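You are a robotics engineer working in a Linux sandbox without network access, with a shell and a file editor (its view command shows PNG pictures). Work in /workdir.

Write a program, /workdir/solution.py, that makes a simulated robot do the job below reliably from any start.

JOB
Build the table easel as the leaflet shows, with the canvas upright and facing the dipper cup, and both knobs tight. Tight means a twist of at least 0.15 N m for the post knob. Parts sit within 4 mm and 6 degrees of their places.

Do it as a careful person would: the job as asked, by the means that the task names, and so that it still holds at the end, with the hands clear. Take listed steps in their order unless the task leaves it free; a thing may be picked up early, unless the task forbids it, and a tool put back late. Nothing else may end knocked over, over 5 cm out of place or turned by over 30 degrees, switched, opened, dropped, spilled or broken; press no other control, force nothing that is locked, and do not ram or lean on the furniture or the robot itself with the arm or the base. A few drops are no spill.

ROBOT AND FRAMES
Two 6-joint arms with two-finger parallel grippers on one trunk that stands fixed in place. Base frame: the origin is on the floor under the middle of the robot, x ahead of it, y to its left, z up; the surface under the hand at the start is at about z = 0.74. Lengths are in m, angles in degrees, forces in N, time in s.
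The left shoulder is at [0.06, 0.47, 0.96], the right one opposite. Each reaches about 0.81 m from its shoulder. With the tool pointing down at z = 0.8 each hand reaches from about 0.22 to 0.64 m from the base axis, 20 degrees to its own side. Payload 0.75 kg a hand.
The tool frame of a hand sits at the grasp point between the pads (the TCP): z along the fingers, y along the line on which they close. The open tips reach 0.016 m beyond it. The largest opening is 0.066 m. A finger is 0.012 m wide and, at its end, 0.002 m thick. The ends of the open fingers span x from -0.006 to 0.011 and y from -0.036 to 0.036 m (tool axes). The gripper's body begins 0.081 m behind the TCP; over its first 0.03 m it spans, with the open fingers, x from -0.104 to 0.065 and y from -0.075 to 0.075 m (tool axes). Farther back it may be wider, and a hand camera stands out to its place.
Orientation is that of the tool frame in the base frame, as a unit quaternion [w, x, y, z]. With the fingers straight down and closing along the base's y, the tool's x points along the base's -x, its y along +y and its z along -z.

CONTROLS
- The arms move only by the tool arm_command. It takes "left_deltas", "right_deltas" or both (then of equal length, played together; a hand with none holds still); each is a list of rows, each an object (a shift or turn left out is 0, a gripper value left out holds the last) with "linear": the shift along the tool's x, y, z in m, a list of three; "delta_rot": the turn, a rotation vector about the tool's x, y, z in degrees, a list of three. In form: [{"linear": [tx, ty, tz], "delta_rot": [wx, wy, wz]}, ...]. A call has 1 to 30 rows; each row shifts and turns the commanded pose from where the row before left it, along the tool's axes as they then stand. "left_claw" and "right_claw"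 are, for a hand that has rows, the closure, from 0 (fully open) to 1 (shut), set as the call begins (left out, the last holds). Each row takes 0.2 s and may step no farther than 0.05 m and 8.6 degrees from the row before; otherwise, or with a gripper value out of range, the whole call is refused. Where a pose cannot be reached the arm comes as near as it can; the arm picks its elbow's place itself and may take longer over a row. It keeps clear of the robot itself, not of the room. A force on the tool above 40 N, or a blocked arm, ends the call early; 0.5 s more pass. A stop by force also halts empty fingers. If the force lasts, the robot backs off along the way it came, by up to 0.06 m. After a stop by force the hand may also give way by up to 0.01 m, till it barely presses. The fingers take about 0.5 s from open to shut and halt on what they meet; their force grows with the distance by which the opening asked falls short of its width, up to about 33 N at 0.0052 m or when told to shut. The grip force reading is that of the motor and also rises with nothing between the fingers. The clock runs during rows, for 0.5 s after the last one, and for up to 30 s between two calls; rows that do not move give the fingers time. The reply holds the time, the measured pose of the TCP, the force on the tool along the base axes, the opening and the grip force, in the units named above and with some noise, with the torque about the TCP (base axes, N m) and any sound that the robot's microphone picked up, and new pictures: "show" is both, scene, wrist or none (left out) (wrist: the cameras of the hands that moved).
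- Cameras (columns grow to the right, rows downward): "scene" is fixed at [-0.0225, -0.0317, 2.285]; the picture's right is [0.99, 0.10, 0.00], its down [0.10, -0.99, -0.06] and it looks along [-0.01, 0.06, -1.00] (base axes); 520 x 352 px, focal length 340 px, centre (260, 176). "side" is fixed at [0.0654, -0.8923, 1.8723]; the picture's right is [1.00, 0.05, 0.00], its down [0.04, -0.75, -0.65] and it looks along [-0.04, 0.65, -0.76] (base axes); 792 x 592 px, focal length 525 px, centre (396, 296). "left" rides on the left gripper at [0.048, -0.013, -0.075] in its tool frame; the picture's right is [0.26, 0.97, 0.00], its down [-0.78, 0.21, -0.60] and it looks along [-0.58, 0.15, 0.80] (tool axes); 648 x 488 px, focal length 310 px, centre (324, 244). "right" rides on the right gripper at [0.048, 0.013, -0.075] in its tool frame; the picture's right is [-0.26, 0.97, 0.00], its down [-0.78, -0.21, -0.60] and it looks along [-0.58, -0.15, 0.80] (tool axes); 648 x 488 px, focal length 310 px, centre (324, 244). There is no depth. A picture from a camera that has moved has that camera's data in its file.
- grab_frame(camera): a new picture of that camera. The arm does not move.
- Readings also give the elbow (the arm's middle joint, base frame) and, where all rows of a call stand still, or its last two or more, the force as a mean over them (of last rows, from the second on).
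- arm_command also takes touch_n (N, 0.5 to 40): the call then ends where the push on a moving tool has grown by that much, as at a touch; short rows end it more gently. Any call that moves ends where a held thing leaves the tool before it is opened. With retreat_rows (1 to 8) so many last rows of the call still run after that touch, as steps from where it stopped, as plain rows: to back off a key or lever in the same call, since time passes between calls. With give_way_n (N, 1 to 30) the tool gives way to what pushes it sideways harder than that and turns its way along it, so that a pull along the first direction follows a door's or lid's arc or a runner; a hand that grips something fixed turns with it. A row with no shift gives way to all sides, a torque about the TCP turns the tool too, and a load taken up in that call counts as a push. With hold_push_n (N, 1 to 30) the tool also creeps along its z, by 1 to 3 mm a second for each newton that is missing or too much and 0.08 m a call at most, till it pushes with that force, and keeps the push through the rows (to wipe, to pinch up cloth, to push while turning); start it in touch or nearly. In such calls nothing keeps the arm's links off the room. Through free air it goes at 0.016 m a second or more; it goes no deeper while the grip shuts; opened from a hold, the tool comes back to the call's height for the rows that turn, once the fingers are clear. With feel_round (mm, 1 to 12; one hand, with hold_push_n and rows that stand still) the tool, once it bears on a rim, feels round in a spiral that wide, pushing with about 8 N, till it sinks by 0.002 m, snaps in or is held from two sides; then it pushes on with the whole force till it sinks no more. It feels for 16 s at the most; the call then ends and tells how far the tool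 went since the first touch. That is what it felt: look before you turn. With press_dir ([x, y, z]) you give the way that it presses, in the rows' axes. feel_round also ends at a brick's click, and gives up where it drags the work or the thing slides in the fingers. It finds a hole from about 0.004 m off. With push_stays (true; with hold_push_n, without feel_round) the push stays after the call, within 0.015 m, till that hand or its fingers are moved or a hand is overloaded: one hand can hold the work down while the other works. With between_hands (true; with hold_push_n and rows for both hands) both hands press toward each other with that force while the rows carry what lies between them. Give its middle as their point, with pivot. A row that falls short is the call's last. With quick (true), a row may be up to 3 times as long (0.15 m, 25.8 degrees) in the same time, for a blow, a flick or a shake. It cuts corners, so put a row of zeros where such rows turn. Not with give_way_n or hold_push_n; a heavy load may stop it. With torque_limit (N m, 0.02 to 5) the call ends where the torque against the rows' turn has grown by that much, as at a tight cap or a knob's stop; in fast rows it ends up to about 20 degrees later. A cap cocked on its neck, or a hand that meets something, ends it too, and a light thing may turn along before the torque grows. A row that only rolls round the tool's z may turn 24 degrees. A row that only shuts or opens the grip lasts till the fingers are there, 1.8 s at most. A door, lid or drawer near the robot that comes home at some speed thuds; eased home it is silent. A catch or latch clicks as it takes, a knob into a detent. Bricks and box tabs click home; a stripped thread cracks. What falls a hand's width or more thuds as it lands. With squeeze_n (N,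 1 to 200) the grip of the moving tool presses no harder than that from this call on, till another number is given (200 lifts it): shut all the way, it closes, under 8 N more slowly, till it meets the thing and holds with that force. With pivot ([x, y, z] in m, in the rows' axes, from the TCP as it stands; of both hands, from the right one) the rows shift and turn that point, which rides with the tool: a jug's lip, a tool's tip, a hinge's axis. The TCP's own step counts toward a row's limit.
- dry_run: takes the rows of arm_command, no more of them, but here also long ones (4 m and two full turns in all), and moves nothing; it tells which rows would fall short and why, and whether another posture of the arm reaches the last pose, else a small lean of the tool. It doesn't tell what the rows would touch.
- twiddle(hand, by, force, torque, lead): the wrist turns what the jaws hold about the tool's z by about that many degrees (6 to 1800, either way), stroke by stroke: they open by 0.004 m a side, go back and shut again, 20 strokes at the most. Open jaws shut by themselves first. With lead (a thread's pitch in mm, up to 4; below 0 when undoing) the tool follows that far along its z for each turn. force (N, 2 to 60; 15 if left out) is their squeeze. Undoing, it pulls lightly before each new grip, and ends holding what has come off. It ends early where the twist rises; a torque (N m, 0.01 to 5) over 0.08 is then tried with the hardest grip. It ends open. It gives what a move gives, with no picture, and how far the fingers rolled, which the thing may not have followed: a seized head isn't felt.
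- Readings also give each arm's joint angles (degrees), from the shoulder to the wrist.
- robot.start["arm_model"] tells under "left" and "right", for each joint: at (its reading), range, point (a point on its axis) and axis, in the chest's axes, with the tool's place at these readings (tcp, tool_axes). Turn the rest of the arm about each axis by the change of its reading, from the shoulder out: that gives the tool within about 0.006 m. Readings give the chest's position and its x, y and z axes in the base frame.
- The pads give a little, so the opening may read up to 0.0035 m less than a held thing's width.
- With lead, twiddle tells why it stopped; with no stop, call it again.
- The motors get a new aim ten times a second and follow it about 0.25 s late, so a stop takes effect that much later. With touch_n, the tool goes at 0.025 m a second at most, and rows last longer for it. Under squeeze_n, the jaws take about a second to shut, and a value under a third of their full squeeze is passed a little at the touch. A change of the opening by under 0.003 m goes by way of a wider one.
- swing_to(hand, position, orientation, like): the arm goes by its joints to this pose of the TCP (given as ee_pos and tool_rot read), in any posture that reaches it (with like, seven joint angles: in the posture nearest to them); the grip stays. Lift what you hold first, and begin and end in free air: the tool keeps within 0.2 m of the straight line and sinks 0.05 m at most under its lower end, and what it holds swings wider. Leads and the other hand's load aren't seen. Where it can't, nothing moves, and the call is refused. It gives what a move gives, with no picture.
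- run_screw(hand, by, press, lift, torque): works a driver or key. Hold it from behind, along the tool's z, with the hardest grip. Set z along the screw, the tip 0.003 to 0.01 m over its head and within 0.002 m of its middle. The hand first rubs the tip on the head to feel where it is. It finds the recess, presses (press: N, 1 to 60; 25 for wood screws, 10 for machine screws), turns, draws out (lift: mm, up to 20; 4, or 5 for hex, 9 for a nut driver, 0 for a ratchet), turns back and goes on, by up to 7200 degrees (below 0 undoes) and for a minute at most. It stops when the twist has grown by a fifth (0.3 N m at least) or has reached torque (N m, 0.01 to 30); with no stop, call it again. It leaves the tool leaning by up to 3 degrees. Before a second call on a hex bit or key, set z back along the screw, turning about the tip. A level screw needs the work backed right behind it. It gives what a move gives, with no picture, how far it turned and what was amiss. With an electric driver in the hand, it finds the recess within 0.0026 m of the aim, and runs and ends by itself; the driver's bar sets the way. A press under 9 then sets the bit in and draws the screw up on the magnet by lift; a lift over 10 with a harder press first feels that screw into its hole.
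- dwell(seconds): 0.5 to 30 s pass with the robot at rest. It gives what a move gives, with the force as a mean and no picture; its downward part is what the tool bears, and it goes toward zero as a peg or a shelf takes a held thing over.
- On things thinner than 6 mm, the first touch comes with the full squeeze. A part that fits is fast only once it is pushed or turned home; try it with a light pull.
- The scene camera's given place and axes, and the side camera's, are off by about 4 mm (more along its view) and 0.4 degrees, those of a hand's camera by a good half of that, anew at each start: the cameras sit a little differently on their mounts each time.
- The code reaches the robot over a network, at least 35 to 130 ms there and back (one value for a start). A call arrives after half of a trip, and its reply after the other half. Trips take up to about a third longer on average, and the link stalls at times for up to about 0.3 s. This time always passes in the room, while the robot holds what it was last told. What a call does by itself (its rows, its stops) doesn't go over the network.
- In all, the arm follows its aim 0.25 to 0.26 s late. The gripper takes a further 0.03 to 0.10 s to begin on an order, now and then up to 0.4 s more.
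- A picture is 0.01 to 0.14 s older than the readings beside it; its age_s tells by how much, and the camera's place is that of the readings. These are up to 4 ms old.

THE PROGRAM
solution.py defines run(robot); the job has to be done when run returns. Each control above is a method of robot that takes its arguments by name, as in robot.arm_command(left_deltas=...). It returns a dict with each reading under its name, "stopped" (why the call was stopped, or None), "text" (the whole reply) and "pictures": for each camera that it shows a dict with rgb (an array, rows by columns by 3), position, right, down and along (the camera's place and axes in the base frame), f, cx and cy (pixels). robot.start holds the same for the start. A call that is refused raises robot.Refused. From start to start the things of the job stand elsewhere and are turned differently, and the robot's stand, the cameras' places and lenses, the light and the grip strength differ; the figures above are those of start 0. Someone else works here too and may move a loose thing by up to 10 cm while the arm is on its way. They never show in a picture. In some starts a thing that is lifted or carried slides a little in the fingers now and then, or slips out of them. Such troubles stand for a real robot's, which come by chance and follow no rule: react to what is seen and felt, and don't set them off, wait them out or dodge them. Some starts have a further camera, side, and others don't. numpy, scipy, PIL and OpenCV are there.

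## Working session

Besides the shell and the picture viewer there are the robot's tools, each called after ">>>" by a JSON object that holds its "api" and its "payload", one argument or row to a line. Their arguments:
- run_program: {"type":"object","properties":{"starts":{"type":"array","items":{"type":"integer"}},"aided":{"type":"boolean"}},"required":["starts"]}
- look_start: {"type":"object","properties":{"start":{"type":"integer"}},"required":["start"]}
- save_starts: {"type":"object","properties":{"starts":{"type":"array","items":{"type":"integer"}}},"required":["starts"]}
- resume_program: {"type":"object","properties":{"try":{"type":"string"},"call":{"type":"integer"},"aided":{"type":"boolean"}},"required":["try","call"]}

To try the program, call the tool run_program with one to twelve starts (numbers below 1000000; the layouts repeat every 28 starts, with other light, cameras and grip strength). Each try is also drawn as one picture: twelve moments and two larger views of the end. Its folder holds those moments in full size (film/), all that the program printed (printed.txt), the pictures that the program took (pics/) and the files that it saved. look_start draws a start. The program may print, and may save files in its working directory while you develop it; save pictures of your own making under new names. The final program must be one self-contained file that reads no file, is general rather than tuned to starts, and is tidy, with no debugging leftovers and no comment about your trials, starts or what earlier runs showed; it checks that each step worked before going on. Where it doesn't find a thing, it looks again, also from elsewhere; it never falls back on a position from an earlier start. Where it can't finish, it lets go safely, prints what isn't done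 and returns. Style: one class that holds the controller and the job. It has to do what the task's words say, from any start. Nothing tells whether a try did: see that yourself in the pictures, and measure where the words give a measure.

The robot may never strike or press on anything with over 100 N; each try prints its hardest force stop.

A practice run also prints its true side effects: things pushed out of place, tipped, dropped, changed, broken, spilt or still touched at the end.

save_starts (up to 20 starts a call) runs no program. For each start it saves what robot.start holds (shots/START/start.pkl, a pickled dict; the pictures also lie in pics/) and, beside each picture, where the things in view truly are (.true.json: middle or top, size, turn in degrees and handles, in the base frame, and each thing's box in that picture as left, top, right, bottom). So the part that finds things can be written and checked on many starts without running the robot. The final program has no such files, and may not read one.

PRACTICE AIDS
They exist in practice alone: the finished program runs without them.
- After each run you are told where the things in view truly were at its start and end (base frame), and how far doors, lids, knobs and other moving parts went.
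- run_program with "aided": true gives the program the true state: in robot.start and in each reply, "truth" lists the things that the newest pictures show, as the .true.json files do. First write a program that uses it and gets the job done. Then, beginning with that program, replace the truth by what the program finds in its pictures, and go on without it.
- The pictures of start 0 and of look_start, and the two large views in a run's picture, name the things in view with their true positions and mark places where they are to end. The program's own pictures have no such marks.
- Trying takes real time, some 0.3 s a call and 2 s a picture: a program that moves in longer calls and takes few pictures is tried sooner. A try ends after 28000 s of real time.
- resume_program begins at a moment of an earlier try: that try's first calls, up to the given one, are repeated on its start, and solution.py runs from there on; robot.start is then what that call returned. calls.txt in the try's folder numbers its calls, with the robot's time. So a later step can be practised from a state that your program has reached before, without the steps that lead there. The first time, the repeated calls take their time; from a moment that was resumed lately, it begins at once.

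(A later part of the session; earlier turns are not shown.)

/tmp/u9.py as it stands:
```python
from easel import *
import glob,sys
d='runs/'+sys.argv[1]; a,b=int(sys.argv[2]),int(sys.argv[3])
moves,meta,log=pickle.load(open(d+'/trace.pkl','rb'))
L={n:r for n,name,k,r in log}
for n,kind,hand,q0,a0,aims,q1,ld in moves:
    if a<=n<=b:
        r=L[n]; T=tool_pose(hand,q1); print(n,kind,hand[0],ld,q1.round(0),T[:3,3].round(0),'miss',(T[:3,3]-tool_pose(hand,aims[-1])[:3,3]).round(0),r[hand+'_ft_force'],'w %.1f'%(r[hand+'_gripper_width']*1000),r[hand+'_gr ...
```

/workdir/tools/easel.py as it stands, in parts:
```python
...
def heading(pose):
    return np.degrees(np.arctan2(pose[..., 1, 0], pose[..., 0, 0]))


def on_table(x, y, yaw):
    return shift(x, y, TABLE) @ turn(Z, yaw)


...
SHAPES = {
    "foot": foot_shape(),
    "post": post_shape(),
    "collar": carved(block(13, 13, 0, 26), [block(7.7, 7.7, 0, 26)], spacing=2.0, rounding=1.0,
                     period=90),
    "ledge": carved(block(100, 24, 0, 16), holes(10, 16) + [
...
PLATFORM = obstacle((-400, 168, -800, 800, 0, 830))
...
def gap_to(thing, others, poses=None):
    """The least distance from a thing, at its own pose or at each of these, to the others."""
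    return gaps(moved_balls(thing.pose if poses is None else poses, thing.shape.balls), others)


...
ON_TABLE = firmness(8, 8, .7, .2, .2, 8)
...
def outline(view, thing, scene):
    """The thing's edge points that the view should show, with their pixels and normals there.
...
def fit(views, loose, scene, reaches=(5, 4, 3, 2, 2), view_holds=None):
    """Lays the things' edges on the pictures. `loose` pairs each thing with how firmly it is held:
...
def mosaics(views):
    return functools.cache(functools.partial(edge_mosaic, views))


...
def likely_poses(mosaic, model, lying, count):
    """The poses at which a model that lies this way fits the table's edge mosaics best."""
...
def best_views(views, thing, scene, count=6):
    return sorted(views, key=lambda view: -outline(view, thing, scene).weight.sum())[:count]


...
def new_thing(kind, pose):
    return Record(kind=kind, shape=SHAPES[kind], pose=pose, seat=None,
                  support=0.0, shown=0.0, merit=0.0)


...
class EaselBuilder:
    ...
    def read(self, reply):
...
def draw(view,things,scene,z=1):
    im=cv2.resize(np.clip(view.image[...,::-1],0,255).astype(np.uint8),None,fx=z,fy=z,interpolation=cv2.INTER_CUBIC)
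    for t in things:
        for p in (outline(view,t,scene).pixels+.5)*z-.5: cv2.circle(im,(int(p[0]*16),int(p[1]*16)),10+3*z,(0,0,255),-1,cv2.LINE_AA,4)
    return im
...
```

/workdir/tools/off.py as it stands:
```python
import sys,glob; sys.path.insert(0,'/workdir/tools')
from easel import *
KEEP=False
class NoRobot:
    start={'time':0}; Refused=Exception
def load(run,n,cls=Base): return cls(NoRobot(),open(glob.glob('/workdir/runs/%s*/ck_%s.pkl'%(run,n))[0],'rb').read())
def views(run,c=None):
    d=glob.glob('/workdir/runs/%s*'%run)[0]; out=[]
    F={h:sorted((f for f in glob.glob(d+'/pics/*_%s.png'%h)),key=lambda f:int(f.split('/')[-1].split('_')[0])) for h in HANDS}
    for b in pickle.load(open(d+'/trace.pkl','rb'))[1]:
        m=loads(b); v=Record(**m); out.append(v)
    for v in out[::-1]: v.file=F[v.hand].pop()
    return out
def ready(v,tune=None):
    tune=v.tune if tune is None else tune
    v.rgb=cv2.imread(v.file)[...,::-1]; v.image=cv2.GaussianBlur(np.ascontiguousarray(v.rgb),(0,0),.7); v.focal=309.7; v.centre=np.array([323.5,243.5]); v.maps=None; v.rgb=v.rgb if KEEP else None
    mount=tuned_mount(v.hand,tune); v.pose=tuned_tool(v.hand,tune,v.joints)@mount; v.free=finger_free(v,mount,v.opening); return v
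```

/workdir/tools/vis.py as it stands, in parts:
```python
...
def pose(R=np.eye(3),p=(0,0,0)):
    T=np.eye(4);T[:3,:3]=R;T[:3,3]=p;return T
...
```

```bash
cd /workdir; cat > /tmp/w1.sh <<'EOF'
for d in $@; do [ -f $d/log.txt ] && awk -v d=$d '/CK surveyed/{exit} /\] find/{print d, $0}' $d/log.txt; done | python3 -c "
import sys,re,collections
D=collections.defaultdict(list)
for l in sys.stdin:
    m=re.search(r'^(\S+) .*find (\w+) (\[.*?\]) (\S+) m (\S+) s (\S+)/(\d+) ?(.*)',l)
    if not m: print(l); continue
    D[m[2]].append((float(m[5]),float(m[6]),m[1][5:],m[3],m[8]))
for k,v in D.items():
    v.sort(); print(k,len(v),'median',v[len(v)//2][:2])
    for x in v[:5]: print('   ',x)
"
EOF
bash /tmp/w1.sh runs/03[78]_start* runs/04[012]_start*
```

```text
runs/038_start125 [93 142s] find holder [542. 229. 739.] 119 m 0.26 s 0.68 err 5/0

runs/038_start125 [93 142s] find canvas [ 458. -260.  747.] -73 m 0.56 s 0.84 err 7/1

runs/038_start125 [93 142s] find ledge [263. 268. 740.] -53 m 0.60 s 0.88 err 3/0

runs/038_start125 [93 142s] find rail [221.  12. 741.] 86 m 0.66 s 0.98 err 4/0

runs/038_start125 [93 142s] find clamp [ 313. -228.  742.] 73 m 0.67 s 0.92 err 6/1

runs/038_start125 [93 142s] find collar [376. 238. 740.] 64 m 0.66 s 0.91 err 4/0

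runs/038_start125 [93 142s] find collar [329. 409. 739.] 1 m 0.62 s 0.95 err 3/1

runs/038_start125 [93 142s] find cup [323.  24. 741.] 14 m 0.68 s 0.89 err 4/5

runs/038_start125 [93 142s] find leaflet [ 686. -152.  740.] -87 m 0.35 s 0.74 err 8/1

runs/038_start125 [93 142s] find knob [317.  99. 741.] -0 m 0.57 s 0.92 err 4/4

runs/038_start125 [93 142s] find knob [ 194. -257.  740.] -5 m 0.29 s 0.75 err 4/7

runs/038_start56 [103 149s] find holder [628. 240. 739.] 105 m 0.22 s 0.62 err 10/0

runs/038_start56 [103 149s] find canvas [ 577. -231.  746.] 98 m 0.60 s 0.88 err 9/180

runs/038_start56 [103 149s] find ledge [344.  43. 740.] -13 m 0.62 s 0.88 err 9/0

runs/038_start56 [103 149s] find rail [ 265. -157.  740.] 96 m 0.69 s 0.97 err 8/1

runs/038_start56 [103 149s] find clamp [ 346. -157.  741.] 89 m 0.35 s 0.67 err 11/1

runs/038_start56 [103 149s] find collar [522. 167. 740.] 55 m 0.71 s 0.94 err 9/0

runs/038_start56 [103 149s] find collar [273. 367. 740.] 1 m 0.55 s 0.91 err 8/1

runs/038_start56 [103 149s] find cup [357. 251. 740.] 10 m 0.50 s 0.80 err 9/4

runs/038_start56 [103 149s] find leaflet [763. -86. 740.] -86 m 0.42 s 0.79 err 12/0

runs/038_start56 [103 149s] find knob [ 472. -171.  741.] -4 m 0.61 s 0.95 err 10/6

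runs/038_start56 [103 149s] find knob [ 414. -152.  740.] 3 m 0.61 s 0.95 err 9/1

runs/038_start59 [85 120s] find holder [597. 258. 739.] 95 m 0.25 s 0.66 err 6/1

runs/038_start59 [85 120s] find canvas [ 586. -223.  746.] -72 m 0.66 s 0.92 err 7/0

runs/038_start59 [85 120s] find ledge [382. 311. 742.] 61 m 0.54 s 0.82 err 5/0

runs/038_start59 [85 120s] find rail [ 415. -181.  740.] 92 m 0.68 s 0.94 err 5/1

runs/038_start59 [85 120s] find clamp [ 319. -293.  740.] 108 m 0.40 s 0.73 err 3/1

runs/038_start59 [85 120s] find collar [372. 127. 741.] 58 m 0.72 s 0.96 err 3/1

runs/038_start59 [85 120s] find collar [512. 332. 740.] 77 m 0.74 s 0.97 err 6/0

runs/038_start59 [85 120s] find cup [387. -37. 740.] 21 m 0.63 s 0.86 err 3/7

runs/038_start59 [85 120s] find leaflet [ 812. -124.  740.] -93 m 0.20 s 0.66 err 13/1

runs/038_start59 [85 120s] find knob [303. -92. 741.] -5 m 0.51 s 0.86 err 3/2

runs/038_start59 [85 120s] find knob [ 661. -232.  740.] 5 m 0.53 s 0.91 err 8/3

runs/038_start62 [86 121s] find holder [509. 209. 739.] 112 m 0.23 s 0.64 err 4/1

runs/038_start62 [86 121s] find canvas [ 615. -337.  746.] -54 m 0.55 s 0.88 err 3/0

runs/038_start62 [86 121s] find ledge [352. 261. 742.] 78 m 0.52 s 0.81 err 4/0

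runs/038_start62 [86 121s] find rail [ 332. -236.  741.] 88 m 0.66 s 0.96 err 2/0

runs/038_start62 [86 121s] find clamp [ 445. -315.  741.] 81 m 0.69 s 0.94 err 2/0

runs/038_start62 [86 121s] find collar [331. -77. 741.] 50 m 0.73 s 0.96 err 2/0

runs/038_start62 [86 121s] find collar [646. -26. 740.] 1 m 0.68 s 0.94 err 3/0

runs/038_start62 [86 121s] find cup [382.  85. 741.] 9 m 0.74 s 0.93 err 3/4

runs/038_start62 [86 121s] find leaflet [ 811. -122.  740.] -91 m 0.25 s 0.73 err 7/0

runs/038_start62 [86 121s] find knob [ 523. -434.  740.] -0 m 0.52 s 0.97 err 2/2

runs/038_start62 [86 121s] find knob [ 581. -232.  740.] 3 m 0.50 s 0.87 err 2/3

runs/038_start67 [87 120s] find holder [525. 146. 740.] 100 m 0.22 s 0.63 err 9/0

runs/038_start67 [87 120s] find canvas [ 543. -326.  746.] 88 m 0.47 s 0.83 err 6/179

runs/038_start67 [87 120s] find ledge [220. 206. 742.] -82 m 0.59 s 0.89 err 8/0

runs/038_start67 [87 120s] find rail [ 203. -294.  740.] 90 m 0.53 s 0.88 err 5/1

runs/038_start67 [87 120s] find clamp [ 322. -486.  740.] 19 m 0.43 s 0.91 err 5/1

runs/038_start67 [87 120s] find collar [306. 170. 741.] 74 m 0.71 s 0.96 err 9/1

runs/038_start67 [87 120s] find collar [644. 196. 740.] 82 m 0.61 s 0.93 err 9/1

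runs/038_start67 [87 120s] find cup [242. -90. 741.] 10 m 0.67 s 0.92 err 7/2

runs/038_start67 [87 120s] find leaflet [ 702. -307.  741.] -88 m 0.36 s 0.89 err 6/0

runs/038_start67 [87 120s] find knob [ 305. -323.  739.] -0 m 0.31 s 0.71 err 6/6

runs/038_start67 [87 120s] find knob [ 372. -305.  740.] 2 m 0.37 s 0.76 err 7/7

runs/038_start75 [90 132s] find holder [499. 368. 739.] 82 m 0.21 s 0.63 err 2/0

runs/038_start75 [90 132s] find canvas [ 467. -168.  747.] -91 m 0.58 s 0.87 err 4/0

runs/038_start75 [90 132s] find ledge [315. 439. 740.] 87 m 0.53 s 0.89 err 1/1

runs/038_start75 [90 132s] find rail [206. -60. 741.] 91 m 0.72 s 0.98 err 3/1

runs/038_start75 [90 132s] find clamp [ 359. -170.  741.] 104 m 0.67 s 0.92 err 4/0

runs/038_start75 [90 132s] find collar [264. 301. 739.] 67 m 0.68 s 0.93 err 2/1

runs/038_start75 [90 132s] find collar [381. 420. 740.] 72 m 0.57 s 0.92 err 1/0

runs/038_start75 [90 132s] find cup [269.  44. 741.] 9 m 0.71 s 0.91 err 2/1

runs/038_start75 [90 132s] find leaflet [ 704. -132.  740.] -90 m 0.31 s 0.82 err 6/0

runs/038_start75 [90 132s] find knob [271. 105. 742.] -2 m 0.59 s 0.92 err 2/0

runs/038_start75 [90 132s] find knob [ 545. -158.  740.] 0 m 0.30 s 0.72 err 4/4

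runs/038_start76 [90 126s] find holder [566. 354. 739.] 97 m 0.23 s 0.66 err 2/1

runs/038_start76 [90 126s] find canvas [ 561. -104.  747.] 86 m 0.58 s 0.87 err 3/180

runs/038_start76 [90 126s] find ledge [437. 357. 740.] 91 m 0.66 s 0.93 err 2/0

runs/038_start76 [90 126s] find rail [ 631. -182.  741.] 91 m 0.62 s 0.94 err 4/0

runs/038_start76 [90 126s] find clamp [639.  57. 740.] 87 m 0.70 s 0.93 err 3/0

runs/038_start76 [90 126s] find collar [324. 149. 741.] 78 m 0.71 s 0.94 err 3/0

runs/038_start76 [90 126s] find collar [705. 440. 739.] 37 m 0.40 s 0.89 err 1/1

runs/038_start76 [90 126s] find cup [465. -85. 740.] 15 m 0.60 s 0.85 err 3/2

runs/038_start76 [90 126s] find leaflet [ 796. -112.  740.] -97 m 0.27 s 0.78 err 6/1

runs/038_start76 [90 126s] find knob [341.  39. 741.] 3 m 0.55 s 0.91 err 3/0

runs/038_start76 [90 126s] find knob [ 456. -226.  741.] 3 m 0.35 s 0.75 err 3/6

runs/038_start79 [86 126s] find holder [423. 354. 740.] 84 m 0.22 s 0.65 err 6/1

runs/038_start79 [86 126s] find canvas [ 492. -215.  747.] -79 m 0.56 s 0.88 err 10/0

runs/038_start79 [86 126s] find ledge [297. 388. 741.] 102 m 0.64 s 0.94 err 5/1

runs/038_start79 [86 126s] find rail [ 291. -142.  740.] 60 m 0.71 s 0.98 err 11/0

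runs/038_start79 [86 126s] find clamp [300. 120. 740.] 79 m 0.73 s 0.95 err 7/1

runs/038_start79 [86 126s] find collar [555. 135. 740.] 28 m 0.76 s 0.95 err 9/0

runs/038_start79 [86 126s] find collar [713. 329. 740.] 62 m 0.58 s 0.92 err 9/0

runs/038_start79 [86 126s] find cup [519. 275. 740.] 13 m 0.68 s 0.93 err 8/5

runs/038_start79 [86 126s] find leaflet [739. -39. 740.] -90 m 0.34 s 0.85 err 7/1

runs/038_start79 [86 126s] find knob [ 415. -110.  741.] -2 m 0.63 s 0.97 err 9/3

runs/038_start79 [86 126s] find knob [ 414. -235.  740.] 0 m 0.60 s 0.97 err 12/3

runs/038_start80 [89 126s] find holder [615. 187. 740.] 120 m 0.25 s 0.68 err 7/0

runs/038_start80 [89 126s] find canvas [ 461. -291.  745.] 94 m 0.58 s 0.90 err 6/180

runs/038_start80 [89 126s] find ledge [433. 278. 742.] 134 m 0.70 s 0.92 err 8/1

runs/038_start80 [89 126s] find rail [ 268. -297.  740.] 85 m 0.64 s 0.96 err 7/0

runs/038_start80 [89 126s] find clamp [ 326. -238.  741.] 87 m 0.67 s 0.93 err 6/1

runs/038_start80 [89 126s] find collar [255. 109. 740.] 46 m 0.72 s 0.97 err 7/0

runs/038_start80 [89 126s] find collar [602.  50. 740.] -0 m 0.72 s 0.95 err 7/1

runs/038_start80 [89 126s] find cup [319. -87. 740.] 13 m 0.75 s 0.94 err 7/6

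runs/038_start80 [89 126s] find leaflet [ 727. -228.  740.] -91 m 0.31 s 0.82 err 4/0

runs/038_start80 [89 126s] find knob [ 462. -132.  741.] 4 m 0.63 s 0.96 err 8/7

runs/038_start80 [89 126s] find knob [ 474. -199.  740.] -2 m 0.54 s 0.95 err 6/5

runs/038_start81 [91 135s] find holder [522. 263. 739.] 101 m 0.24 s 0.65 err 2/0

runs/038_start81 [91 135s] find canvas [ 589. -208.  745.] -107 m 0.39 s 0.73 err 2/1

runs/038_start81 [91 135s] find ledge [362. 295. 741.] 118 m 0.62 s 0.87 err 2/0

runs/038_start81 [91 135s] find rail [ 315. -122.  741.] 77 m 0.67 s 0.95 err 1/0

runs/038_start81 [91 135s] find clamp [ 482. -230.  741.] 85 m 0.68 s 0.94 err 1/0

runs/038_start81 [91 135s] find collar [617. 246. 740.] -5 m 0.58 s 0.92 err 2/0

runs/038_start81 [91 135s] find collar [586. 419. 740.] 60 m 0.52 s 0.96 err 2/1

runs/038_start81 [91 135s] find cup [314.  33. 740.] 12 m 0.71 s 0.92 err 1/2

runs/038_start81 [91 135s] find leaflet [799. -38. 741.] -88 m 0.29 s 0.80 err 4/0

runs/038_start81 [91 135s] find knob [625. 144. 740.] 5 m 0.55 s 0.90 err 2/7

runs/038_start81 [91 135s] find knob [ 415. -219.  740.] -4 m 0.44 s 0.81 err 1/1

runs/038_start82 [85 119s] find holder [633. 126. 739.] 62 m 0.27 s 0.68 err 4/0

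runs/038_start82 [85 119s] find canvas [ 604. -348.  746.] -98 m 0.45 s 0.83 err 5/1

runs/038_start82 [85 119s] find ledge [352. 269. 740.] 82 m 0.68 s 0.93 err 3/0

runs/038_start82 [85 119s] find rail [ 338. -101.  740.] 90 m 0.68 s 0.95 err 3/0

runs/038_start82 [85 119s] find clamp [ 421. -340.  740.] 77 m 0.66 s 0.92 err 4/0

runs/038_start82 [85 119s] find collar [522. 197. 740.] 32 m 0.67 s 0.92 err 4/0

runs/038_start82 [85 119s] find collar [599. 360. 740.] 51 m 0.61 s 0.91 err 4/1

runs/038_start82 [85 119s] find cup [428. 116. 740.] 15 m 0.60 s 0.84 err 4/2

runs/038_start82 [85 119s] find leaflet [ 776. -191.  740.] -91 m 0.20 s 0.67 err 9/0

runs/038_start82 [85 119s] find knob [ 444. -191.  740.] -3 m 0.57 s 0.94 err 4/3

runs/038_start82 [85 119s] find knob [ 601. -188.  740.] 5 m 0.51 s 0.89 err 4/0

runs/038_start83 [90 129s] find holder [624. 103. 739.] 110 m 0.30 s 0.73 err 7/0

runs/038_start83 [90 129s] find canvas [ 546. -229.  746.] -80 m 0.50 s 0.85 err 6/1

runs/038_start83 [90 129s] find ledge [415. 289. 741.] 83 m 0.72 s 0.94 err 5/0

runs/038_start83 [90 129s] find rail [ 344. -255.  741.] 83 m 0.60 s 0.91 err 4/1

runs/038_start83 [90 129s] find clamp [ 449. -377.  741.] 91 m 0.58 s 0.94 err 5/0

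runs/038_start83 [90 129s] find collar [309. 264. 740.] 15 m 0.74 s 0.96 err 4/0

runs/038_start83 [90 129s] find collar [303.  94. 741.] 4 m 0.73 s 0.97 err 5/0

runs/038_start83 [90 129s] find cup [268. -41. 741.] 11 m 0.70 s 0.92 err 4/6

runs/038_start83 [90 129s] find leaflet [ 709. -280.  740.] -90 m 0.26 s 0.78 err 12/1

runs/038_start83 [90 129s] find knob [549. -25. 740.] 2 m 0.62 s 0.95 err 6/5

runs/038_start83 [90 129s] find knob [ 465. -170.  740.] -4 m 0.61 s 0.96 err 5/4

holder 36 median (0.22, 0.64)
    (0.17, 0.57, '041_start169', '[509. 322. 741.]', 'err 5/1 ')
    (0.18, 0.58, '041_start168', '[629. 240. 739.]', 'err 11/1 ')
    (0.18, 0.59, '040_start144', '[432. 278. 740.]', 'err 1/1 ')
    (0.18, 0.62, '040_start141', '[507. 323. 740.]', 'err 3/1 ')
    (0.19, 0.59, '042_start179', '[527. 146. 739.]', 'err 8/0 ')
canvas 36 median (0.52, 0.84)
    (0.34, 0.74, '041_start166', '[ 603. -350.  746.]', 'err 7/180 ')
    (0.38, 0.75, '040_start149', '[ 563. -246.  746.]', 'err 3/180 ')
    (0.42, 0.75, '041_start163', '[ 493. -216.  747.]', 'err 11/0 ')
    (0.43, 0.78, '040_start142', '[ 526. -184.  746.]', 'err 7/0 ')
    (0.43, 0.79, '041_start165', '[ 588. -208.  745.]', 'err 2/1 ')
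ledge 36 median (0.62, 0.88)
    (0.23, 0.54, '042_start183', '[262. 214. 741.]', 'err 10/0 ')
    (0.33, 0.63, '040_start150', '[252. 177. 742.]', 'err 3/2 ')
    (0.38, 0.73, '042_start179', '[221. 205. 741.]', 'err 8/0 ')
    (0.49, 0.8, '041_start166', '[355. 269. 740.]', 'err 5/0 ')
    (0.5, 0.78, '042_start202', '[350. 262. 743.]', 'err 4/0 ')
rail 36 median (0.66, 0.95)
    (0.21, 0.59, '042_start180', '[ 321. -179.  740.]', 'err 143/27 ')
    (0.45, 0.83, '040_start145', '[ 349. -326.  740.]', 'err 3/1 ')
    (0.48, 0.85, '041_start164', '[ 267. -297.  739.]', 'err 8/1 ')
    (0.48, 0.86, '040_start149', '[ 345. -123.  742.]', 'err 2/1 ')
    (0.52, 0.87, '041_start172', '[ 220. -194.  741.]', 'err 2/0 ')
clamp 36 median (0.64, 0.89)
    (0.08, 0.38, '042_start180', '[ 194. -242.  740.]', 'err 142/27 ')
    (0.28, 0.62, '041_start171', '[ 320. -292.  740.]', 'err 2/2 ')
    (0.3, 0.67, '040_start142', '[ 480. -317.  741.]', 'err 8/2 ')
    (0.34, 0.66, '040_start150', '[ 419. -185.  740.]', 'err 4/1 ')
    (0.4, 0.89, '042_start179', '[ 323. -486.  739.]', 'err 4/1 ')
collar 72 median (0.68, 0.94)
    (0.37, 0.79, '041_start165', '[616. 245. 740.]', 'err 1/0 ')
    (0.41, 0.9, '042_start182', '[509. 471. 740.]', 'err 5/0 ')
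    (0.44, 0.92, '042_start188', '[707. 442. 739.]', 'err 2/1 ')
    (0.47, 0.85, '042_start183', '[227. 358. 740.]', 'err 5/1 ')
    (0.48, 0.86, '041_start168', '[273. 368. 740.]', 'err 8/2 ')
cup 36 median (0.67, 0.91)
    (0.55, 0.81, '040_start142', '[230. 197. 741.]', 'err 7/4 ')
    (0.55, 0.84, '042_start183', '[384. 278. 740.]', 'err 7/6 ')
    (0.57, 0.85, '041_start168', '[357. 252. 740.]', 'err 9/4 ')
    (0.58, 0.82, '041_start166', '[430. 116. 740.]', 'err 5/6 ')
    (0.58, 0.85, '042_start186', '[550.  92. 740.]', 'err 10/3 ')
leaflet 36 median (0.29, 0.78)
    (0.17, 0.62, '042_start189', '[ 710. -215.  740.]', 'err 5/0 ')
    (0.19, 0.67, '040_start162', '[ 796. -178.  740.]', 'err 10/1 ')
    (0.2, 0.67, '042_start185', '[ 708. -214.  742.]', 'err 5/0 ')
    (0.22, 0.69, '041_start164', '[ 724. -232.  740.]', 'err 9/0 ')
    (0.23, 0.71, '040_start142', '[ 712. -104.  741.]', 'err 8/1 ')
knob 72 median (0.54, 0.94)
    (0.36, 0.82, '041_start169', '[ 514. -342.  740.]', 'err 2/2 ')
    (0.38, 0.8, '042_start179', '[ 305. -323.  740.]', 'err 6/6 ')
    (0.39, 0.86, '040_start141', '[ 514. -342.  740.]', 'err 3/2 ')
    (0.39, 0.87, '041_start174', '[ 523. -435.  740.]', 'err 3/1 ')
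    (0.43, 0.81, '040_start141', '[585.  29. 740.]', 'err 3/3 ')
```

```bash
cd /workdir; cat > /tmp/w2.py <<'EOF'
from off import *
import sys
run,ck=sys.argv[1],int(sys.argv[2])
c=load(run,ck); V=[v for v in views(run) if v.n<=ck]
V=[ready(v,c.arms[v.hand].tune) for v in V[-22:]]
kind=sys.argv[3]; x,y,yaw=eval(sys.argv[4])
t=new_thing(kind,on_table(x,y,yaw))
scene=[q for q in c.things if q.kind not in ('rail','clamp','obstacle')]
B=best_views(V,t,scene,6)
fit(B,[(t,ON_TABLE)],scene,(5,4,3,2))
print(t.pose[:3,3],heading(t.pose),t.support,t.shown)
ims=[]
for v in B:
    o=outline(v,t,scene); m=o.pixels.mean(0).astype(int); im=draw(v,[t],scene,2)
    x0=np.clip(m[0]*2-216,0,1296-432); y0=np.clip(m[1]*2-216,0,976-432); ims.append(im[y0:y0+432,x0:x0+432]); print(v.n,v.hand,v.pose[:3,3].round(0))
cv2.imwrite('/workdir/view/a.png',np.vstack([np.hstack(ims[:3]),np.hstack(ims[3:])]))
EOF
./py /tmp/w2.py 042_start180 102 rail "(194,-242,98)"
```

```text
[ 192.31 -243.03  740.03] 99.6603095256892 0.6819224998807383 182.90227911697218
60 left [ 214.   74. 1106.]
92 right [ 366. -311. 1111.]
44 left [ 451.  118. 1118.]
100 right [ 380. -210. 1085.]
22 left [ 565.  184. 1095.]
40 left [ 354.  216. 1092.]
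```

View /workdir/view/a.png

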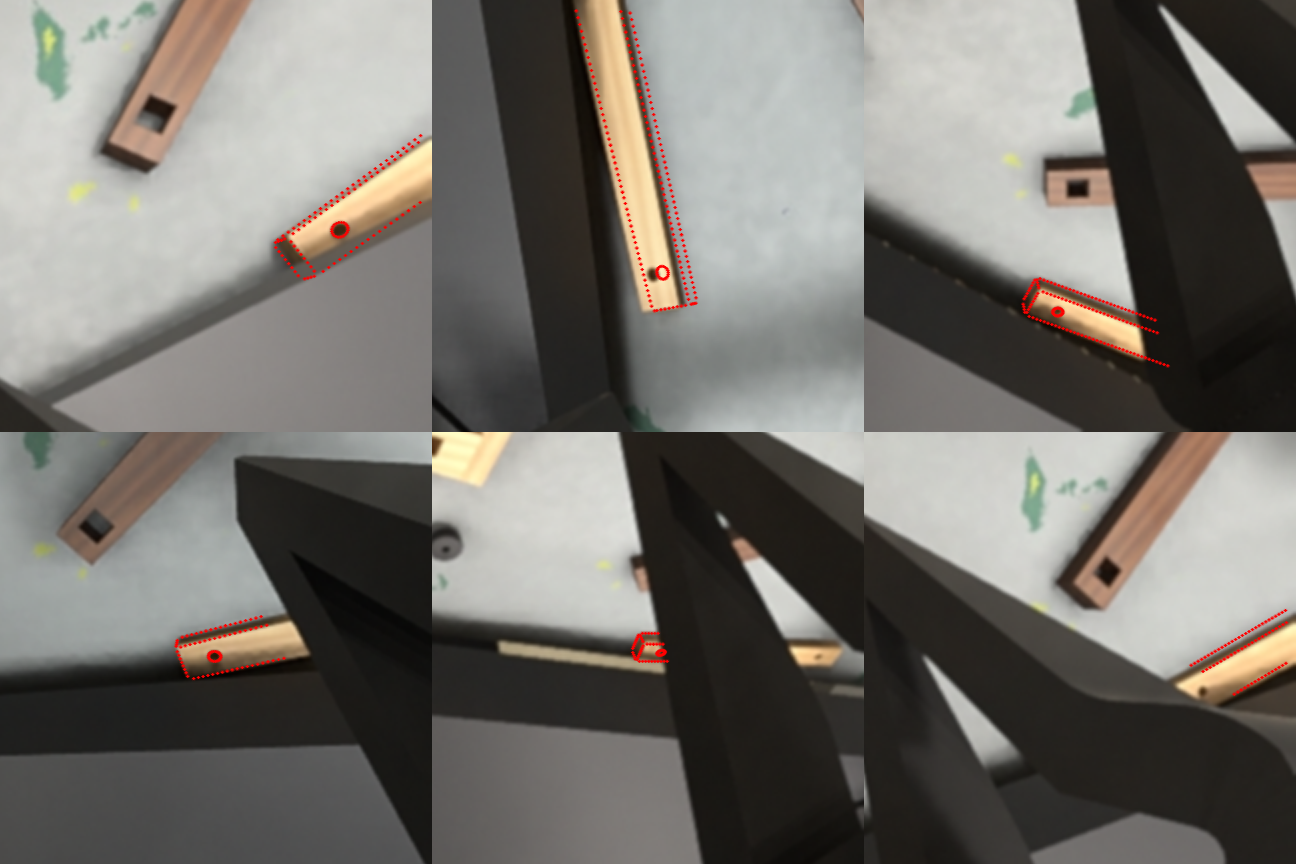

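```bash
cd /workdir; grep -n -i "rail" runs/037_start40/printed.txt | grep -v "foot " | cut -c1-170 | head -24; echo; grep -n "rail" runs/038_start67/log.txt | grep -v "foot " | cut -c1-170 | head; echo; ./lg 042 179 | grep -A14 "take rail" | cut -c1-170 | head -50
```

```text
7:[87 127s] find rail [ 191. -245.  739.] 97 m 0.49 s 0.91 err 2/1
200:[483 856s] CK step rail rss 268 cpu 78
201:[491 869s]   locate rail [ 3.1  2.4 -0.2  0. ] sup 0.84/87 err 4/1
203:[498 885s] CK seek rail cpu 78
206:[510 900s] find rail [ 242. -245.  740.] 98 m 0.54 s 0.97 err 1/1
207:    truth head rail [0.242, -0.245, 0.746] 99.0 0 [0.74, 0.752] 
208:[510 900s] CK step rail rss 268 cpu 80
209:[510 900s] take rail right cost 71 tilt -40 [ 242. -245.  740.] [ 350. -250.]
210:[513 908s]   locate rail [ 0.   0.7 -0.1  0.3] sup 0.87/80 err 1/0
213:[527 933s]   locate rail [ 2.7  1.1 -0.5  9.1] sup 0.95/80 err 3/0
214:[527 933s] CK step rail rss 268 cpu 84
215:[527 933s] take rail right cost 23 tilt 15 [ 347. -250.  739.] final
216:[531 939s]   locate rail [ 0.9 -0.8 -0.3 -0.2] sup 0.88/44 err 3/0
229:[554 981s]   LOWER rail True

7:[87 120s] find rail [ 203. -294.  740.] 90 m 0.53 s 0.88 err 5/1
236:[498 836s] CK step rail rss 260 cpu 89
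237:[498 836s] take rail right cost 155 tilt -10 [ 203. -294.  740.] [ 375. -225.]
238:[508 851s]   locate rail [ 1.3 -1.  -0.6  0. ] sup 0.91/55 err 5/1
241:[526 879s]   locate rail [ 0.5 -0.3 -0.6 -9.6] sup 0.96/47 err 7/0
242:[526 879s] CK step rail rss 260 cpu 91
243:[526 879s] take rail right cost 25 tilt 20 [ 375. -225.  739.] final
244:[529 883s]   locate rail [ 1.2 -0.3 -0.3  0.2] sup 0.96/43 err 8/1
259:[551 921s]   LOWER rail False
270:[560 941s]   LOWER rail True

[456 838s] take rail right cost 148 tilt -10 [ 203. -293.  740.] [ 325. -250.]
[465 857s]   locate rail [ 0.2  0.3 -0.4  0.2] sup 0.93/44 err 6/1
[469 866s]   settled in 2 [-0.3  0.1  4.9]
Looking again: the fingers missed the rail.
[472 872s] CK seek rail cpu 179
[472 872s]   at [ 203. -293.  740.]
[483 883s] find rail [ 187. -130.  740.] 89 m 0.04 s 0.35/295 err 163/3 
[483 883s] find rail [ 191. -297.  749.] -94 m 0.27 s 0.60/111 err 12/1 roll 90 pitch 0
[483 883s] find rail [ 188. -139.  744.] 89 m 0.07 s 0.42/279 err 154/3 roll 0 pitch -5
[483 883s] find rail [ 180. -292.  746.] 87 m 0.34 s 0.77/279 err 7/1 roll 0 pitch -3
[483 883s] find rail [ 182. -292.  756.] 88 m 0.13 s 0.49/301 err 16/2 roll 0 pitch -11
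[483 883s] find rail [ 180. -295.  754.] 87 m 0.33 s 0.67/129 err 15/1 roll 90 pitch -5
[483 883s] find rail [ 180. -293.  758.] 87 m 0.33 s 0.67/150 err 19/1 roll 90 pitch -9
[483 883s] find rail [ 181. -294.  766.] 88 m 0.28 s 0.63/152 err 26/2 roll 90 pitch -12
    truth head rail [0.183, -0.293, 0.746] -94.0 0 [0.74, 0.752] 
```

```bash
cd /workdir; cat > /tmp/w3.py <<'EOF'
from off import *
import sys
run,ck=sys.argv[1],int(sys.argv[2])
c=load(run,ck); V=[v for v in views(run) if v.n<=ck]
V=[ready(v,c.arms[v.hand].tune) for v in V[-22:]]
mosaic=mosaics(V)
for m,p in likely_poses(mosaic,SHAPES['rail'],np.eye(4),8): print('%.2f'%m,p[:2,3],heading(p),gap_to(new_thing('rail',p),[PLATFORM]))
EOF
./py /tmp/w3.py 042_start180 102; cat tools/lay.py | head -30
```

```text
0.64 [ 190. -242.] 98.1222915649414 -3.220734281132735
0.62 [244. 272.] 73.021240234375 36.81190747313116
0.60 [ 320. -182.] 125.50525665283203 40.0
0.58 [224. 278.] 75.30315399169922 20.3480680215458
0.46 [178. -42.] 88.99463653564455 -3.6484005506014228
0.45 [196. 276.] 88.99463653564455 14.351599449398577
0.44 [178. -82.] 91.27655029296875 -4.0926581341771
0.42 [ 186. -196.] 95.84037780761719 -3.5340501310118384
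import json,glob,pickle,sys
import numpy as np
def truth(s):
    T={}
    out=[]
    for f in glob.glob(f'/workdir/shots/{s}/pics/*.true.json'):
        for t in json.load(open(f))['things']:
            k=(t['name'],tuple(t['centre']))
            if k not in T: T[k]=t
    return list(T.values())
if __name__=='__main__':
  for s in range(28):
    try: d=pickle.load(open(f'/workdir/shots/{s}/start.pkl','rb'))
    except: continue
    print('==',s,list(d['pictures']),d['left_ee_pos'],d['right_ee_pos'],d['chest position'], d['arm_model']['left']['point'][1])
    if s<6:
      for t in sorted(truth(s),key=lambda t:t['name']): print('   ',t['name'],t['centre'],t['size'],t['yaw'],t['tilt'], {k:v for k,v in t.items() if k not in('name','centre','size','yaw','tilt','box')})
```

```bash
cd /workdir; cat > /tmp/w4.py <<'EOF'
import glob,re,os
for d in sorted(glob.glob('runs/03[5-9]_start*')+glob.glob('runs/04*_start*')):
    f=d+'/log.txt'
    if not os.path.exists(f): f=d+'/printed.txt'
    L=open(f).read().split('\n')
    for i,l in enumerate(L):
        m=re.search(r'take (\w+) (\w+) cost (-?\d+) tilt (\S+) (\[.*?\]) (.*)',l)
        if m and int(m[3])>95 and m[1]!='foot':
            nx=[re.sub(r'^\[.*?\] *','',x)[:48] for x in L[i+1:i+7] if re.search('settled|grip|Looking|STOPPED',x)]
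            print(d[5:],int(d.split('start')[1])%28,m[1],m[3],m[4],m[5],'|',' ; '.join(nx))
EOF
python3 /tmp/w4.py | cut -c1-190
```

```text
036_start11 11 ledge 118 0 [222. 207. 741.] | settled in 4 [ 0.2 -0.1  0.9] ; grip 48.8 31.8 [ 0.7 -2.1 -0.7 -0.5 -0.2 -0.3]
036_start19 19 rail 122 0 [205. -61. 741.] | settled in 1 [-0.1 -0.3  0.8] ; grip 23.3 29.5 [-0.4 -1.5 -1.6 -0.1  0.3 -0. ]
036_start20 20 clamp 182 -29 [641.  58. 740.] | settled in 4 [2.1 1.3 4.3] ; grip 29.3 33.2 [ 4.2 -1.8  1.3 -0.5 -0.8  0.2] ;    STOPPED 127 swing_to stopped (left hand): the
036_start7 7 rail 101 0 [ 240. -119.  740.] | settled in 4 [ 1.6 -0.9  2. ] ; grip 24.2 31.6 [ 2.   1.  -1.1  0.5 -0.  -0.1]
036_start7 7 ledge 325 40 [574. -70. 740.] | settled in 3 [-0.2  0.8 -0.1] ; grip 47.6 32.3 [-0.   1.  -0.1  0.1 -0.1  0.1]
037_start43 15 rail 109 0 [ 213. -149.  741.] | settled in 1 [-0.4 -0.3  0.6] ; grip 24.0 27.9 [-0.3  0.5 -0.8  0.2  0.3 -0.2]
038_start125 13 rail 102 0 [221.  12. 741.] | settled in 2 [-0.5 -0.4  0.2] ; grip 24.1 22.5 [-0.2  0.4 -1.7 -0.1 -0.   0.1]
038_start62 6 collar 127 50 [646. -26. 740.] | settled in 2 [-0.2  0.6  0.5] ; grip 25.5 20.1 [-0.   0.6  0.1 -0.2  0.2  0. ]
038_start67 11 ledge 115 0 [220. 206. 742.] | settled in 1 [ 0.2 -0.1  0.3] ; grip 49.0 21.6 [-0.4 -0.7 -0.9 -0.   0.   0. ]
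038_start67 11 rail 155 -10 [ 203. -294.  740.] | settled in 3 [-0.   0.3  3.8] ; grip 23.7 21.3 [-0.3  1.3  1.7  0.3  0.1  0.2]
038_start67 11 knob 295 -20 [ 372. -305.  740.] | settled in 2 [ 0.  -0.7 -0.5] ; grip 24.8 21.5 [ 2.8 -0.8 -0.6  0.1 -0.5 -0.3]
038_start75 19 rail 125 0 [206. -60. 741.] | settled in 3 [-0.3 -0.5  1.3] ; grip 23.9 33.0 [ 0.7 -2.6 -1.  -0.5 -0.2  0. ]
038_start76 20 clamp 186 -29 [639.  57. 740.] | settled in 4 [1.8 2.1 2.3] ; grip 28.9 32.6 [ 3.2  0.9  1.2 -0.2 -0.4  0.5]
038_start82 26 knob 298 20 [ 601. -188.  740.] | settled in 2 [-0.5 -0.6 -0.5] ; grip 24.7 20.2 [-0.8  0.5 -0.6 -0.3  0.  -0. ]
040_start146 6 collar 124 50 [645. -26. 740.] | Looking again: the collar is not where it was.
040_start147 7 ledge 321 40 [573. -69. 740.] | settled in 4 [-0.2 -0.6  0.3] ; grip 47.1 26.7 [ 0.3  0.7  0.3  0.2  0.  -0. ]
040_start147 7 ledge 307 38 [546. -67. 740.] | settled in 3 [-0.8 -0.3  0.4] ; grip 47.5 26.9 [ 0.1  0.3  0.3  0.4  0.1 -0.1]
041_start164 24 knob 287 0 [ 462. -133.  740.] | settled in 1 [-0.7 -0.  -0.8] ; grip 24.8 33.2 [-1.1 -0.2 -1.4 -0.   0.1  0.1]
041_start166 26 knob 297 -30 [ 601. -190.  740.] | settled in 4 [-0.2 -0.1 -0.3] ; grip 24.5 26.1 [ 0.4  0.4 -0.2  0.1  0.2  0. ]
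041_start166 26 knob 296 -20 [474. -47. 740.] | settled in 4 [-0.8 -0.7 -1.2] ; grip 24.2 26.0 [-1.6  1.  -1.5  0.   0.4  0.1]
041_start174 6 collar 121 50 [646. -27. 740.] | Looking again: the collar is not where it was.
042_start179 11 ledge 116 0 [221. 205. 741.] | settled in 1 [ 0.3 -1.   0. ] ; grip 48.4 32.6 [-0.3 -1.5 -1.  -0.1 -0.2 -0.1]
042_start179 11 rail 148 -10 [ 203. -293.  740.] | settled in 2 [-0.3  0.1  4.9] ; Looking again: the fingers missed the rail.
042_start181 13 rail 115 0 [223.  11. 740.] | settled in 2 [ 0.7 -0.3  0.4] ; grip 23.5 33.1 [ 0.6 -1.6 -1.1 -0.4  0.2  0.2]
042_start183 15 rail 109 0 [ 215. -150.  741.] | Looking again: the rail is not where it was.
042_start183 15 rail 107 0 [246. -75. 740.] | settled in 1 [0.  0.7 0.1] ; grip 23.0 32.4 [ 0.2  1.1 -1.1 -0.   0.3 -0.2]
042_start187 19 rail 126 0 [207. -60. 741.] | settled in 1 [ 0.1 -0.7  0.4] ; grip 23.0 26.9 [ 0.2 -1.8 -1.8 -0.2  0.3  0.1]
042_start188 20 clamp 185 -29 [642.  59. 740.] | settled in 4 [ 2.  -0.6  1.7] ; grip 28.3 30.9 [ 4.4 -0.4  1.8 -0.5 -0.6  0.3] ;    STOPPED 136 swing_to stopped (left hand): the
042_start202 6 collar 118 50 [644. -24. 740.] | settled in 4 [-0.9 -0.7 -1.6] ; grip 25.1 27.7 [-0.8  0.4 -0.9  0.2 -0.2  0.1]
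```

```bash
cd /workdir; ./lg 042 188 85 175 | cut -c1-200; ./py /tmp/u9.py 042_start188 126 140 | cut -c1-200; cat /tmp/t2.py
```

```text
[100 146s] calib 16 med 1.0 max 1.9 [0.7 1.2]
[100 146s] find holder [568. 355. 739.] 97 m 0.23 s 0.69/544 err 1/1 
[100 146s] posts ['0.73', '0.75']
[100 146s] find canvas [ 565. -103.  746.] 86 m 0.60 s 0.89/285 err 1/180 
[100 146s] find ledge [438. 359. 741.] 91 m 0.70 s 0.94/801 err 1/0 
[100 146s] find rail [ 635. -180.  741.] 91 m 0.68 s 0.97/354 err 1/0 
[100 146s] find clamp [642.  59. 740.] 87 m 0.72 s 0.94/514 err 1/0 
[100 146s] find collar [327. 150. 741.] 78 m 0.72 s 0.96/470 err 1/0 
[100 146s] find collar [707. 442. 739.] 37 m 0.44 s 0.92/312 err 2/1 
[100 146s] find cup [468. -84. 740.] 19 m 0.66 s 0.90/299 err 0/3 
[100 146s] find leaflet [ 800. -111.  740.] -97 m 0.33 s 0.85/53 err 6/1 
[100 146s] find knob [ 459. -226.  741.] 6 m 0.61 s 0.97/310 err 1/6 
[100 146s] find knob [344.  40. 741.] -3 m 0.61 s 0.96/306 err 1/6 
[100 146s] CK surveyed cpu 75
[100 146s] site [360.   0.] -90.0 front 258.0
[100 146s] CK step post rss 268 cpu 76
[100 146s] CK prepare cpu 76
[100 146s] take collar left cost 38 tilt 54 [327. 150. 741.] [300. 200.]
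[105 183s]   locate collar [-1.1 -0.6 -0.3 -0.2] sup 0.96/67 err 1/0
[109 192s]   settled in 2 [0.3 0.  0.6]
[110 194s]   grip 25.1 30.5 [ 0.3  0.   0.3 -0.1 -0.   0.2]
[120 208s]   locate collar [-0.5 -0.6  0.4 -0.2] sup 0.93/68 err 2/0
[120 208s] CK prepare cpu 80
[120 208s] take clamp left cost 185 tilt -29 [642.  59. 740.] [300. 350.]
[127 221s]   locate clamp [0.5 0.7 0.4 0.2] sup 0.90/65 err 1/0
[133 235s]   settled in 4 [ 2.  -0.6  1.7]
[134 237s]   grip 28.3 30.9 [ 4.4 -0.4  1.8 -0.5 -0.6  0.3]
   STOPPED 136 swing_to stopped (left hand): the force on the tool passed its limit at 40 N (the readings are from after the stop); the commanded pose is now the measured one
[153 261s]   locate clamp [-0.5 -2.4  0.3  8.7] sup 0.88/52 err 1/0
[153 261s] CK prepare cpu 84
[153 261s] take rail right cost 89 tilt -40 [ 635. -180.  741.] [ 400. -225.]
[162 276s]   locate rail [-0.8 -0.   1.4 -0.3] sup 0.90/72 err 2/0
[167 287s]   settled in 3 [-0.2  0.3  0.6]
[168 289s]   grip 22.9 30.8 [-0.5  0.5  0.2  0.2 -0.1  0.2]
126 swing l None [ 27.  64.  39.  22.  51. 115.] [638. 108. 804.] miss [ -5.   3. -12.] [-9.3, 4.4, 1.1] w 43.8 0.0 t 220.0 []
128 steer l None [ 27.  63.  41.  22.  50. 114.] [636. 110. 802.] miss [ -6.   5. -31.] [11.0, -5.7, -2.3] w 43.8 0.1 t 222.2 []
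129 steer l None [ 27.  67.  40.  24.  47. 113.] [636. 108. 763.] miss [ -6.   3. -14.] [-8.5, 4.3, 2.9] w 43.8 0.0 t 224.2 []
130 steer l None [ 27.  68.  39.  24.  47. 112.] [638. 108. 760.] miss [ -6.   1. -11.] [-8.2, 4.1, 2.0] w 43.8 0.4 t 227.0 []
131 steer l None [ 27.  68.  39.  24.  47. 112.] [638. 109. 760.] miss [-5.  0. -9.] [-10.5, 5.8, 5.4] w 44.0 0.3 t 229.8 []
132 steer l None [ 27.  68.  39.  24.  47. 112.] [638. 109. 760.] miss [-4.  0. -8.] [-10.7, 5.7, 4.8] w 44.1 0.1 t 232.6 []
133 steer l None [ 27.  68.  38.  24.  47. 113.] [639. 108. 760.] miss [-4.  1. -9.] [-10.6, 4.8, 5.0] w 44.1 0.4 t 235.4 []
134 steer l None [ 27.  68.  38.  24.  47. 112.] [641. 109. 762.] miss [-1.  1. -7.] [1.6, -0.2, 6.1] w 28.3 30.9 t 237.1 []
135 steer l clamp [ 27.  63.  41.  23.  49. 114.] [639. 110. 808.] miss [ -6.   3. -30.] [10.5, -5.4, -2.7] w 27.5 31.1 t 239.7 []
136 swing l clamp [ 28.  58.  41.  20.  54. 112.] [627. 100. 853.] miss [ -4.   2. -20.] [3.0, -2.1, -0.3] w 27.5 30.7 t 241.4 []
137 swing l clamp [ 30.  51.  41.  22.  57. 102.] [612.  82. 927.] miss [ -0.   1. -27.] [9.6, -6.5, -1.6] w 27.5 31.3 t 242.6 []
138 swing l clamp [33. 46. 51. 17. 63. 77.] [556.  85. 906.] miss [ -2.  -1. -26.] [8.6, -5.3, -0.7] w 27.5 31.6 t 243.7 []
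139 swing l clamp [36. 40. 61. 12. 66. 52.] [501.  99. 896.] miss [ -2.  -0. -23.] [7.0, -4.6, -1.3] w 27.5 30.5 t 244.8 []
140 swing l clamp [39. 35. 71.  7. 72. 27.] [447. 122. 890.] miss [ -1.   1. -19.] [6.3, -5.1, -1.8] w 27.5 30.6 t 245.8 []
from off import *
import sys
run=sys.argv[1]; a,b=int(sys.argv[3]),int(sys.argv[4])
c=load(run,sys.argv[2])
moves,meta,log=pickle.load(open(glob.glob('/workdir/runs/%s*'%run)[0]+'/trace.pkl','rb'))
L={n:(k,d) for n,name,k,d in log}
for n,kind,hand,q0,a0,aims,q1,ld in moves:
    if a<=n<=b:
        arm=c.arms[hand]; op=L[n][1][hand+'_gripper_width']*1000
        P=np.vstack([np.linspace(q0,q1,12)]) if kind=='swing' else np.vstack([q0,aims,q1])
        out=[]
        for t in c.things:
            B=c.body(arm,P,op)
            g=gaps(B,[t])
            if g.min()<25:
                i=g.argmin(); bi=gaps(B[i][:,None],[t]).argmin()
                out.append('%s %.0f(row %d/%d ball %d)'%(t.kind,g.min(),i,len(P),bi))
        print(n,kind,hand,q1.round(0),c.tool(arm,q1)[:3,3].round(0),L[n][1][hand+'_ft_force'],out)
```

```bash
cd /workdir; for r in "038 62" "040 146" "041 174" "042 202"; do echo == $r; ./lg $r | grep -E "site |find canvas"| head -2; ./lg $r | grep -A9 "CK step canvas" | cut -c1-150 | head -14; ./lg $r | tail -3 | cut -c1-150; done; ./py /tmp/u9.py 042_start202 520 531 | cut -c1-200
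```

```text
== 038 62
[86 121s] find canvas [ 615. -337.  746.] -54 m 0.55 s 0.88 err 3/0
[86 121s] site [360. -20.] -90.0 front 260.0
[462 765s] CK step canvas rss 263 cpu 79
[462 765s] take canvas right cost 58 tilt -10 [ 615. -337.  746.] final
[472 779s]   locate canvas [ 1.2  0.6 -0.3 -0.3] sup 0.70/28 err 4/0
[478 793s]   settled in 4 [ 0.9  0.3 -1. ]
[479 795s]   grip 15.5 20.3 [ 0.5  0.5 -0.9  0.   0.1 -0. ]
[488 806s]   foot -0.5 -0.2 -0.9 -0.2 0.0 -0.3 | foot 0.83/66 post 0.83/55 post 0.84/37 ledge 0.94/153 canvas 0.84/29 
[488 806s]   foot 0.0 -0.0 0.2 -0.0 -0.0 -0.0 | foot 0.84/66 post 0.83/55 post 0.84/37 ledge 0.94/153 canvas 0.84/29 
[488 806s]   hold [-0.9 -0.9  2.2 -0.9  0.5 -0.2] 2
[491 814s]   foot 1.1 0.0 0.6 0.3 -0.3 -0.0 | foot 0.90/71 post 0.86/68 post 0.90/34 ledge 0.91/100 canvas 0.81/58 
[491 814s]   foot 0.1 0.1 0.0 -0.0 -0.0 0.1 | foot 0.90/71 post 0.86/68 post 0.58/34 ledge 0.91/102 canvas 0.87/58 
Not done: rail, knob, knob, cup.
[606 991s] CK end cpu 99
real 1840 s cpu 99
== 040 146
[91 143s] find canvas [ 616. -336.  745.] -54 m 0.60 s 0.91/159 err 4/0 
[91 143s] site [360. -20.] -90.0 front 258.0
Not done: post, post, collar, collar, ledge, canvas, clamp, rail, knob, knob, cup.
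[580 931s] CK end cpu 206
real 1685 s cpu 206
== 041 174
[102 162s] find canvas [ 615. -337.  745.] 126 m 0.50 s 0.84/173 err 4/180 
[102 162s] site [360. -20.] -90.0 front 260.0
[480 915s] CK step canvas rss 264 cpu 186
    raise RuntimeError(f"the {step.kind} cannot be reached")
RuntimeError: the canvas cannot be reached
Stopped: the canvas cannot be reached.
[480 915s] CK withdraw cpu 186
Not done: canvas, clamp, rail, knob, knob, cup.
[486 925s] CK end cpu 186
real 1721 s cpu 186
Not done: canvas, clamp, rail, knob, knob, cup.
[486 925s] CK end cpu 186
real 1721 s cpu 186
== 042 202
[102 152s] find canvas [ 614. -335.  746.] -54 m 0.51 s 0.85/203 err 2/0 
[102 152s] site [360. -20.] -90.0 front 258.0
[512 928s] CK step canvas rss 264 cpu 169
[512 928s] take canvas right cost 40 tilt -10 [ 614. -335.  746.] final
[522 942s]   locate canvas [ 1.5  1.2 -0.2 -1. ] sup 0.80/23 err 3/1
[528 957s]   settled in 4 [-4.5 -0.5 -4.1]
[529 958s]   grip 14.7 28.8 [-2.9  0.5 -5.   0.1  0.7  0.2]
Looking again: the canvas slipped out of the fingers.
[530 961s] CK seek canvas cpu 170
[530 961s]   at [ 618. -333.  797.]
[546 981s] find canvas [ 700. -268.  746.] -91 m 0.05 s 0.32/115 err 109/37 
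[546 981s] find canvas [ 697. -259.  747.] 90 m 0.04 s 0.28/101 err 113/144 roll -0 pitch -1
Not done: canvas, clamp, rail, knob, knob, cup.
[569 1022s] CK end cpu 193
real 1613 s cpu 194
520 swing r None [ 8. 53. 40. 10. 93. 61.] [ 604. -355.  880.] miss [-2. -7. -9.] [-9.5, -2.2, -1.3] w 39.9 0.0 t 939.9 []
521 swing r None [10. 58. 32.  9. 95. 65.] [ 614. -338.  873.] miss [-3. -1. -8.] [-9.3, -1.3, -0.8] w 39.9 0.0 t 940.9 []
523 steer r None [10. 59. 30.  9. 96. 66.] [ 616. -338.  872.] miss [-4.  1. -9.] [-10.3, -2.4, -1.2] w 39.9 0.1 t 943.0 []
524 steer r None [10. 60. 35.  9. 90. 65.] [ 616. -339.  832.] miss [-1.  1. -5.] [1.2, 0.3, 2.2] w 39.9 0.0 t 945.1 []
525 steer r None [10. 60. 38.  9. 88. 65.] [ 615. -340.  824.] miss [-2. -3. -7.] [2.9, 0.3, 1.7] w 39.9 0.2 t 947.9 []
526 steer r None [10. 60. 37.  9. 88. 65.] [ 614. -339.  824.] miss [-4. -3. -9.] [-9.4, -2.5, 0.6] w 39.9 0.0 t 950.9 []
527 steer r None [10. 59. 38.  9. 87. 65.] [ 616. -338.  829.] miss [-3. -3. -6.] [-3.2, 0.1, 1.6] w 39.9 0.1 t 953.7 []
528 steer r None [10. 60. 37.  9. 89. 65.] [ 612. -339.  823.] miss [-5. -3. -7.] [-8.0, -2.8, 0.1] w 39.9 0.0 t 956.6 []
529 steer r None [10. 60. 38.  9. 88. 65.] [ 614. -338.  822.] miss [-3. -2. -8.] [5.8, 0.5, 3.8] w 14.7 28.8 t 958.4 []
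531 steer r None [10. 59. 29. 10. 97. 67.] [ 618. -337.  879.] miss [ -4.  -1. -19.] [3.7, 1.5, 1.1] w 40.1 0.1 t 963.7 []
```

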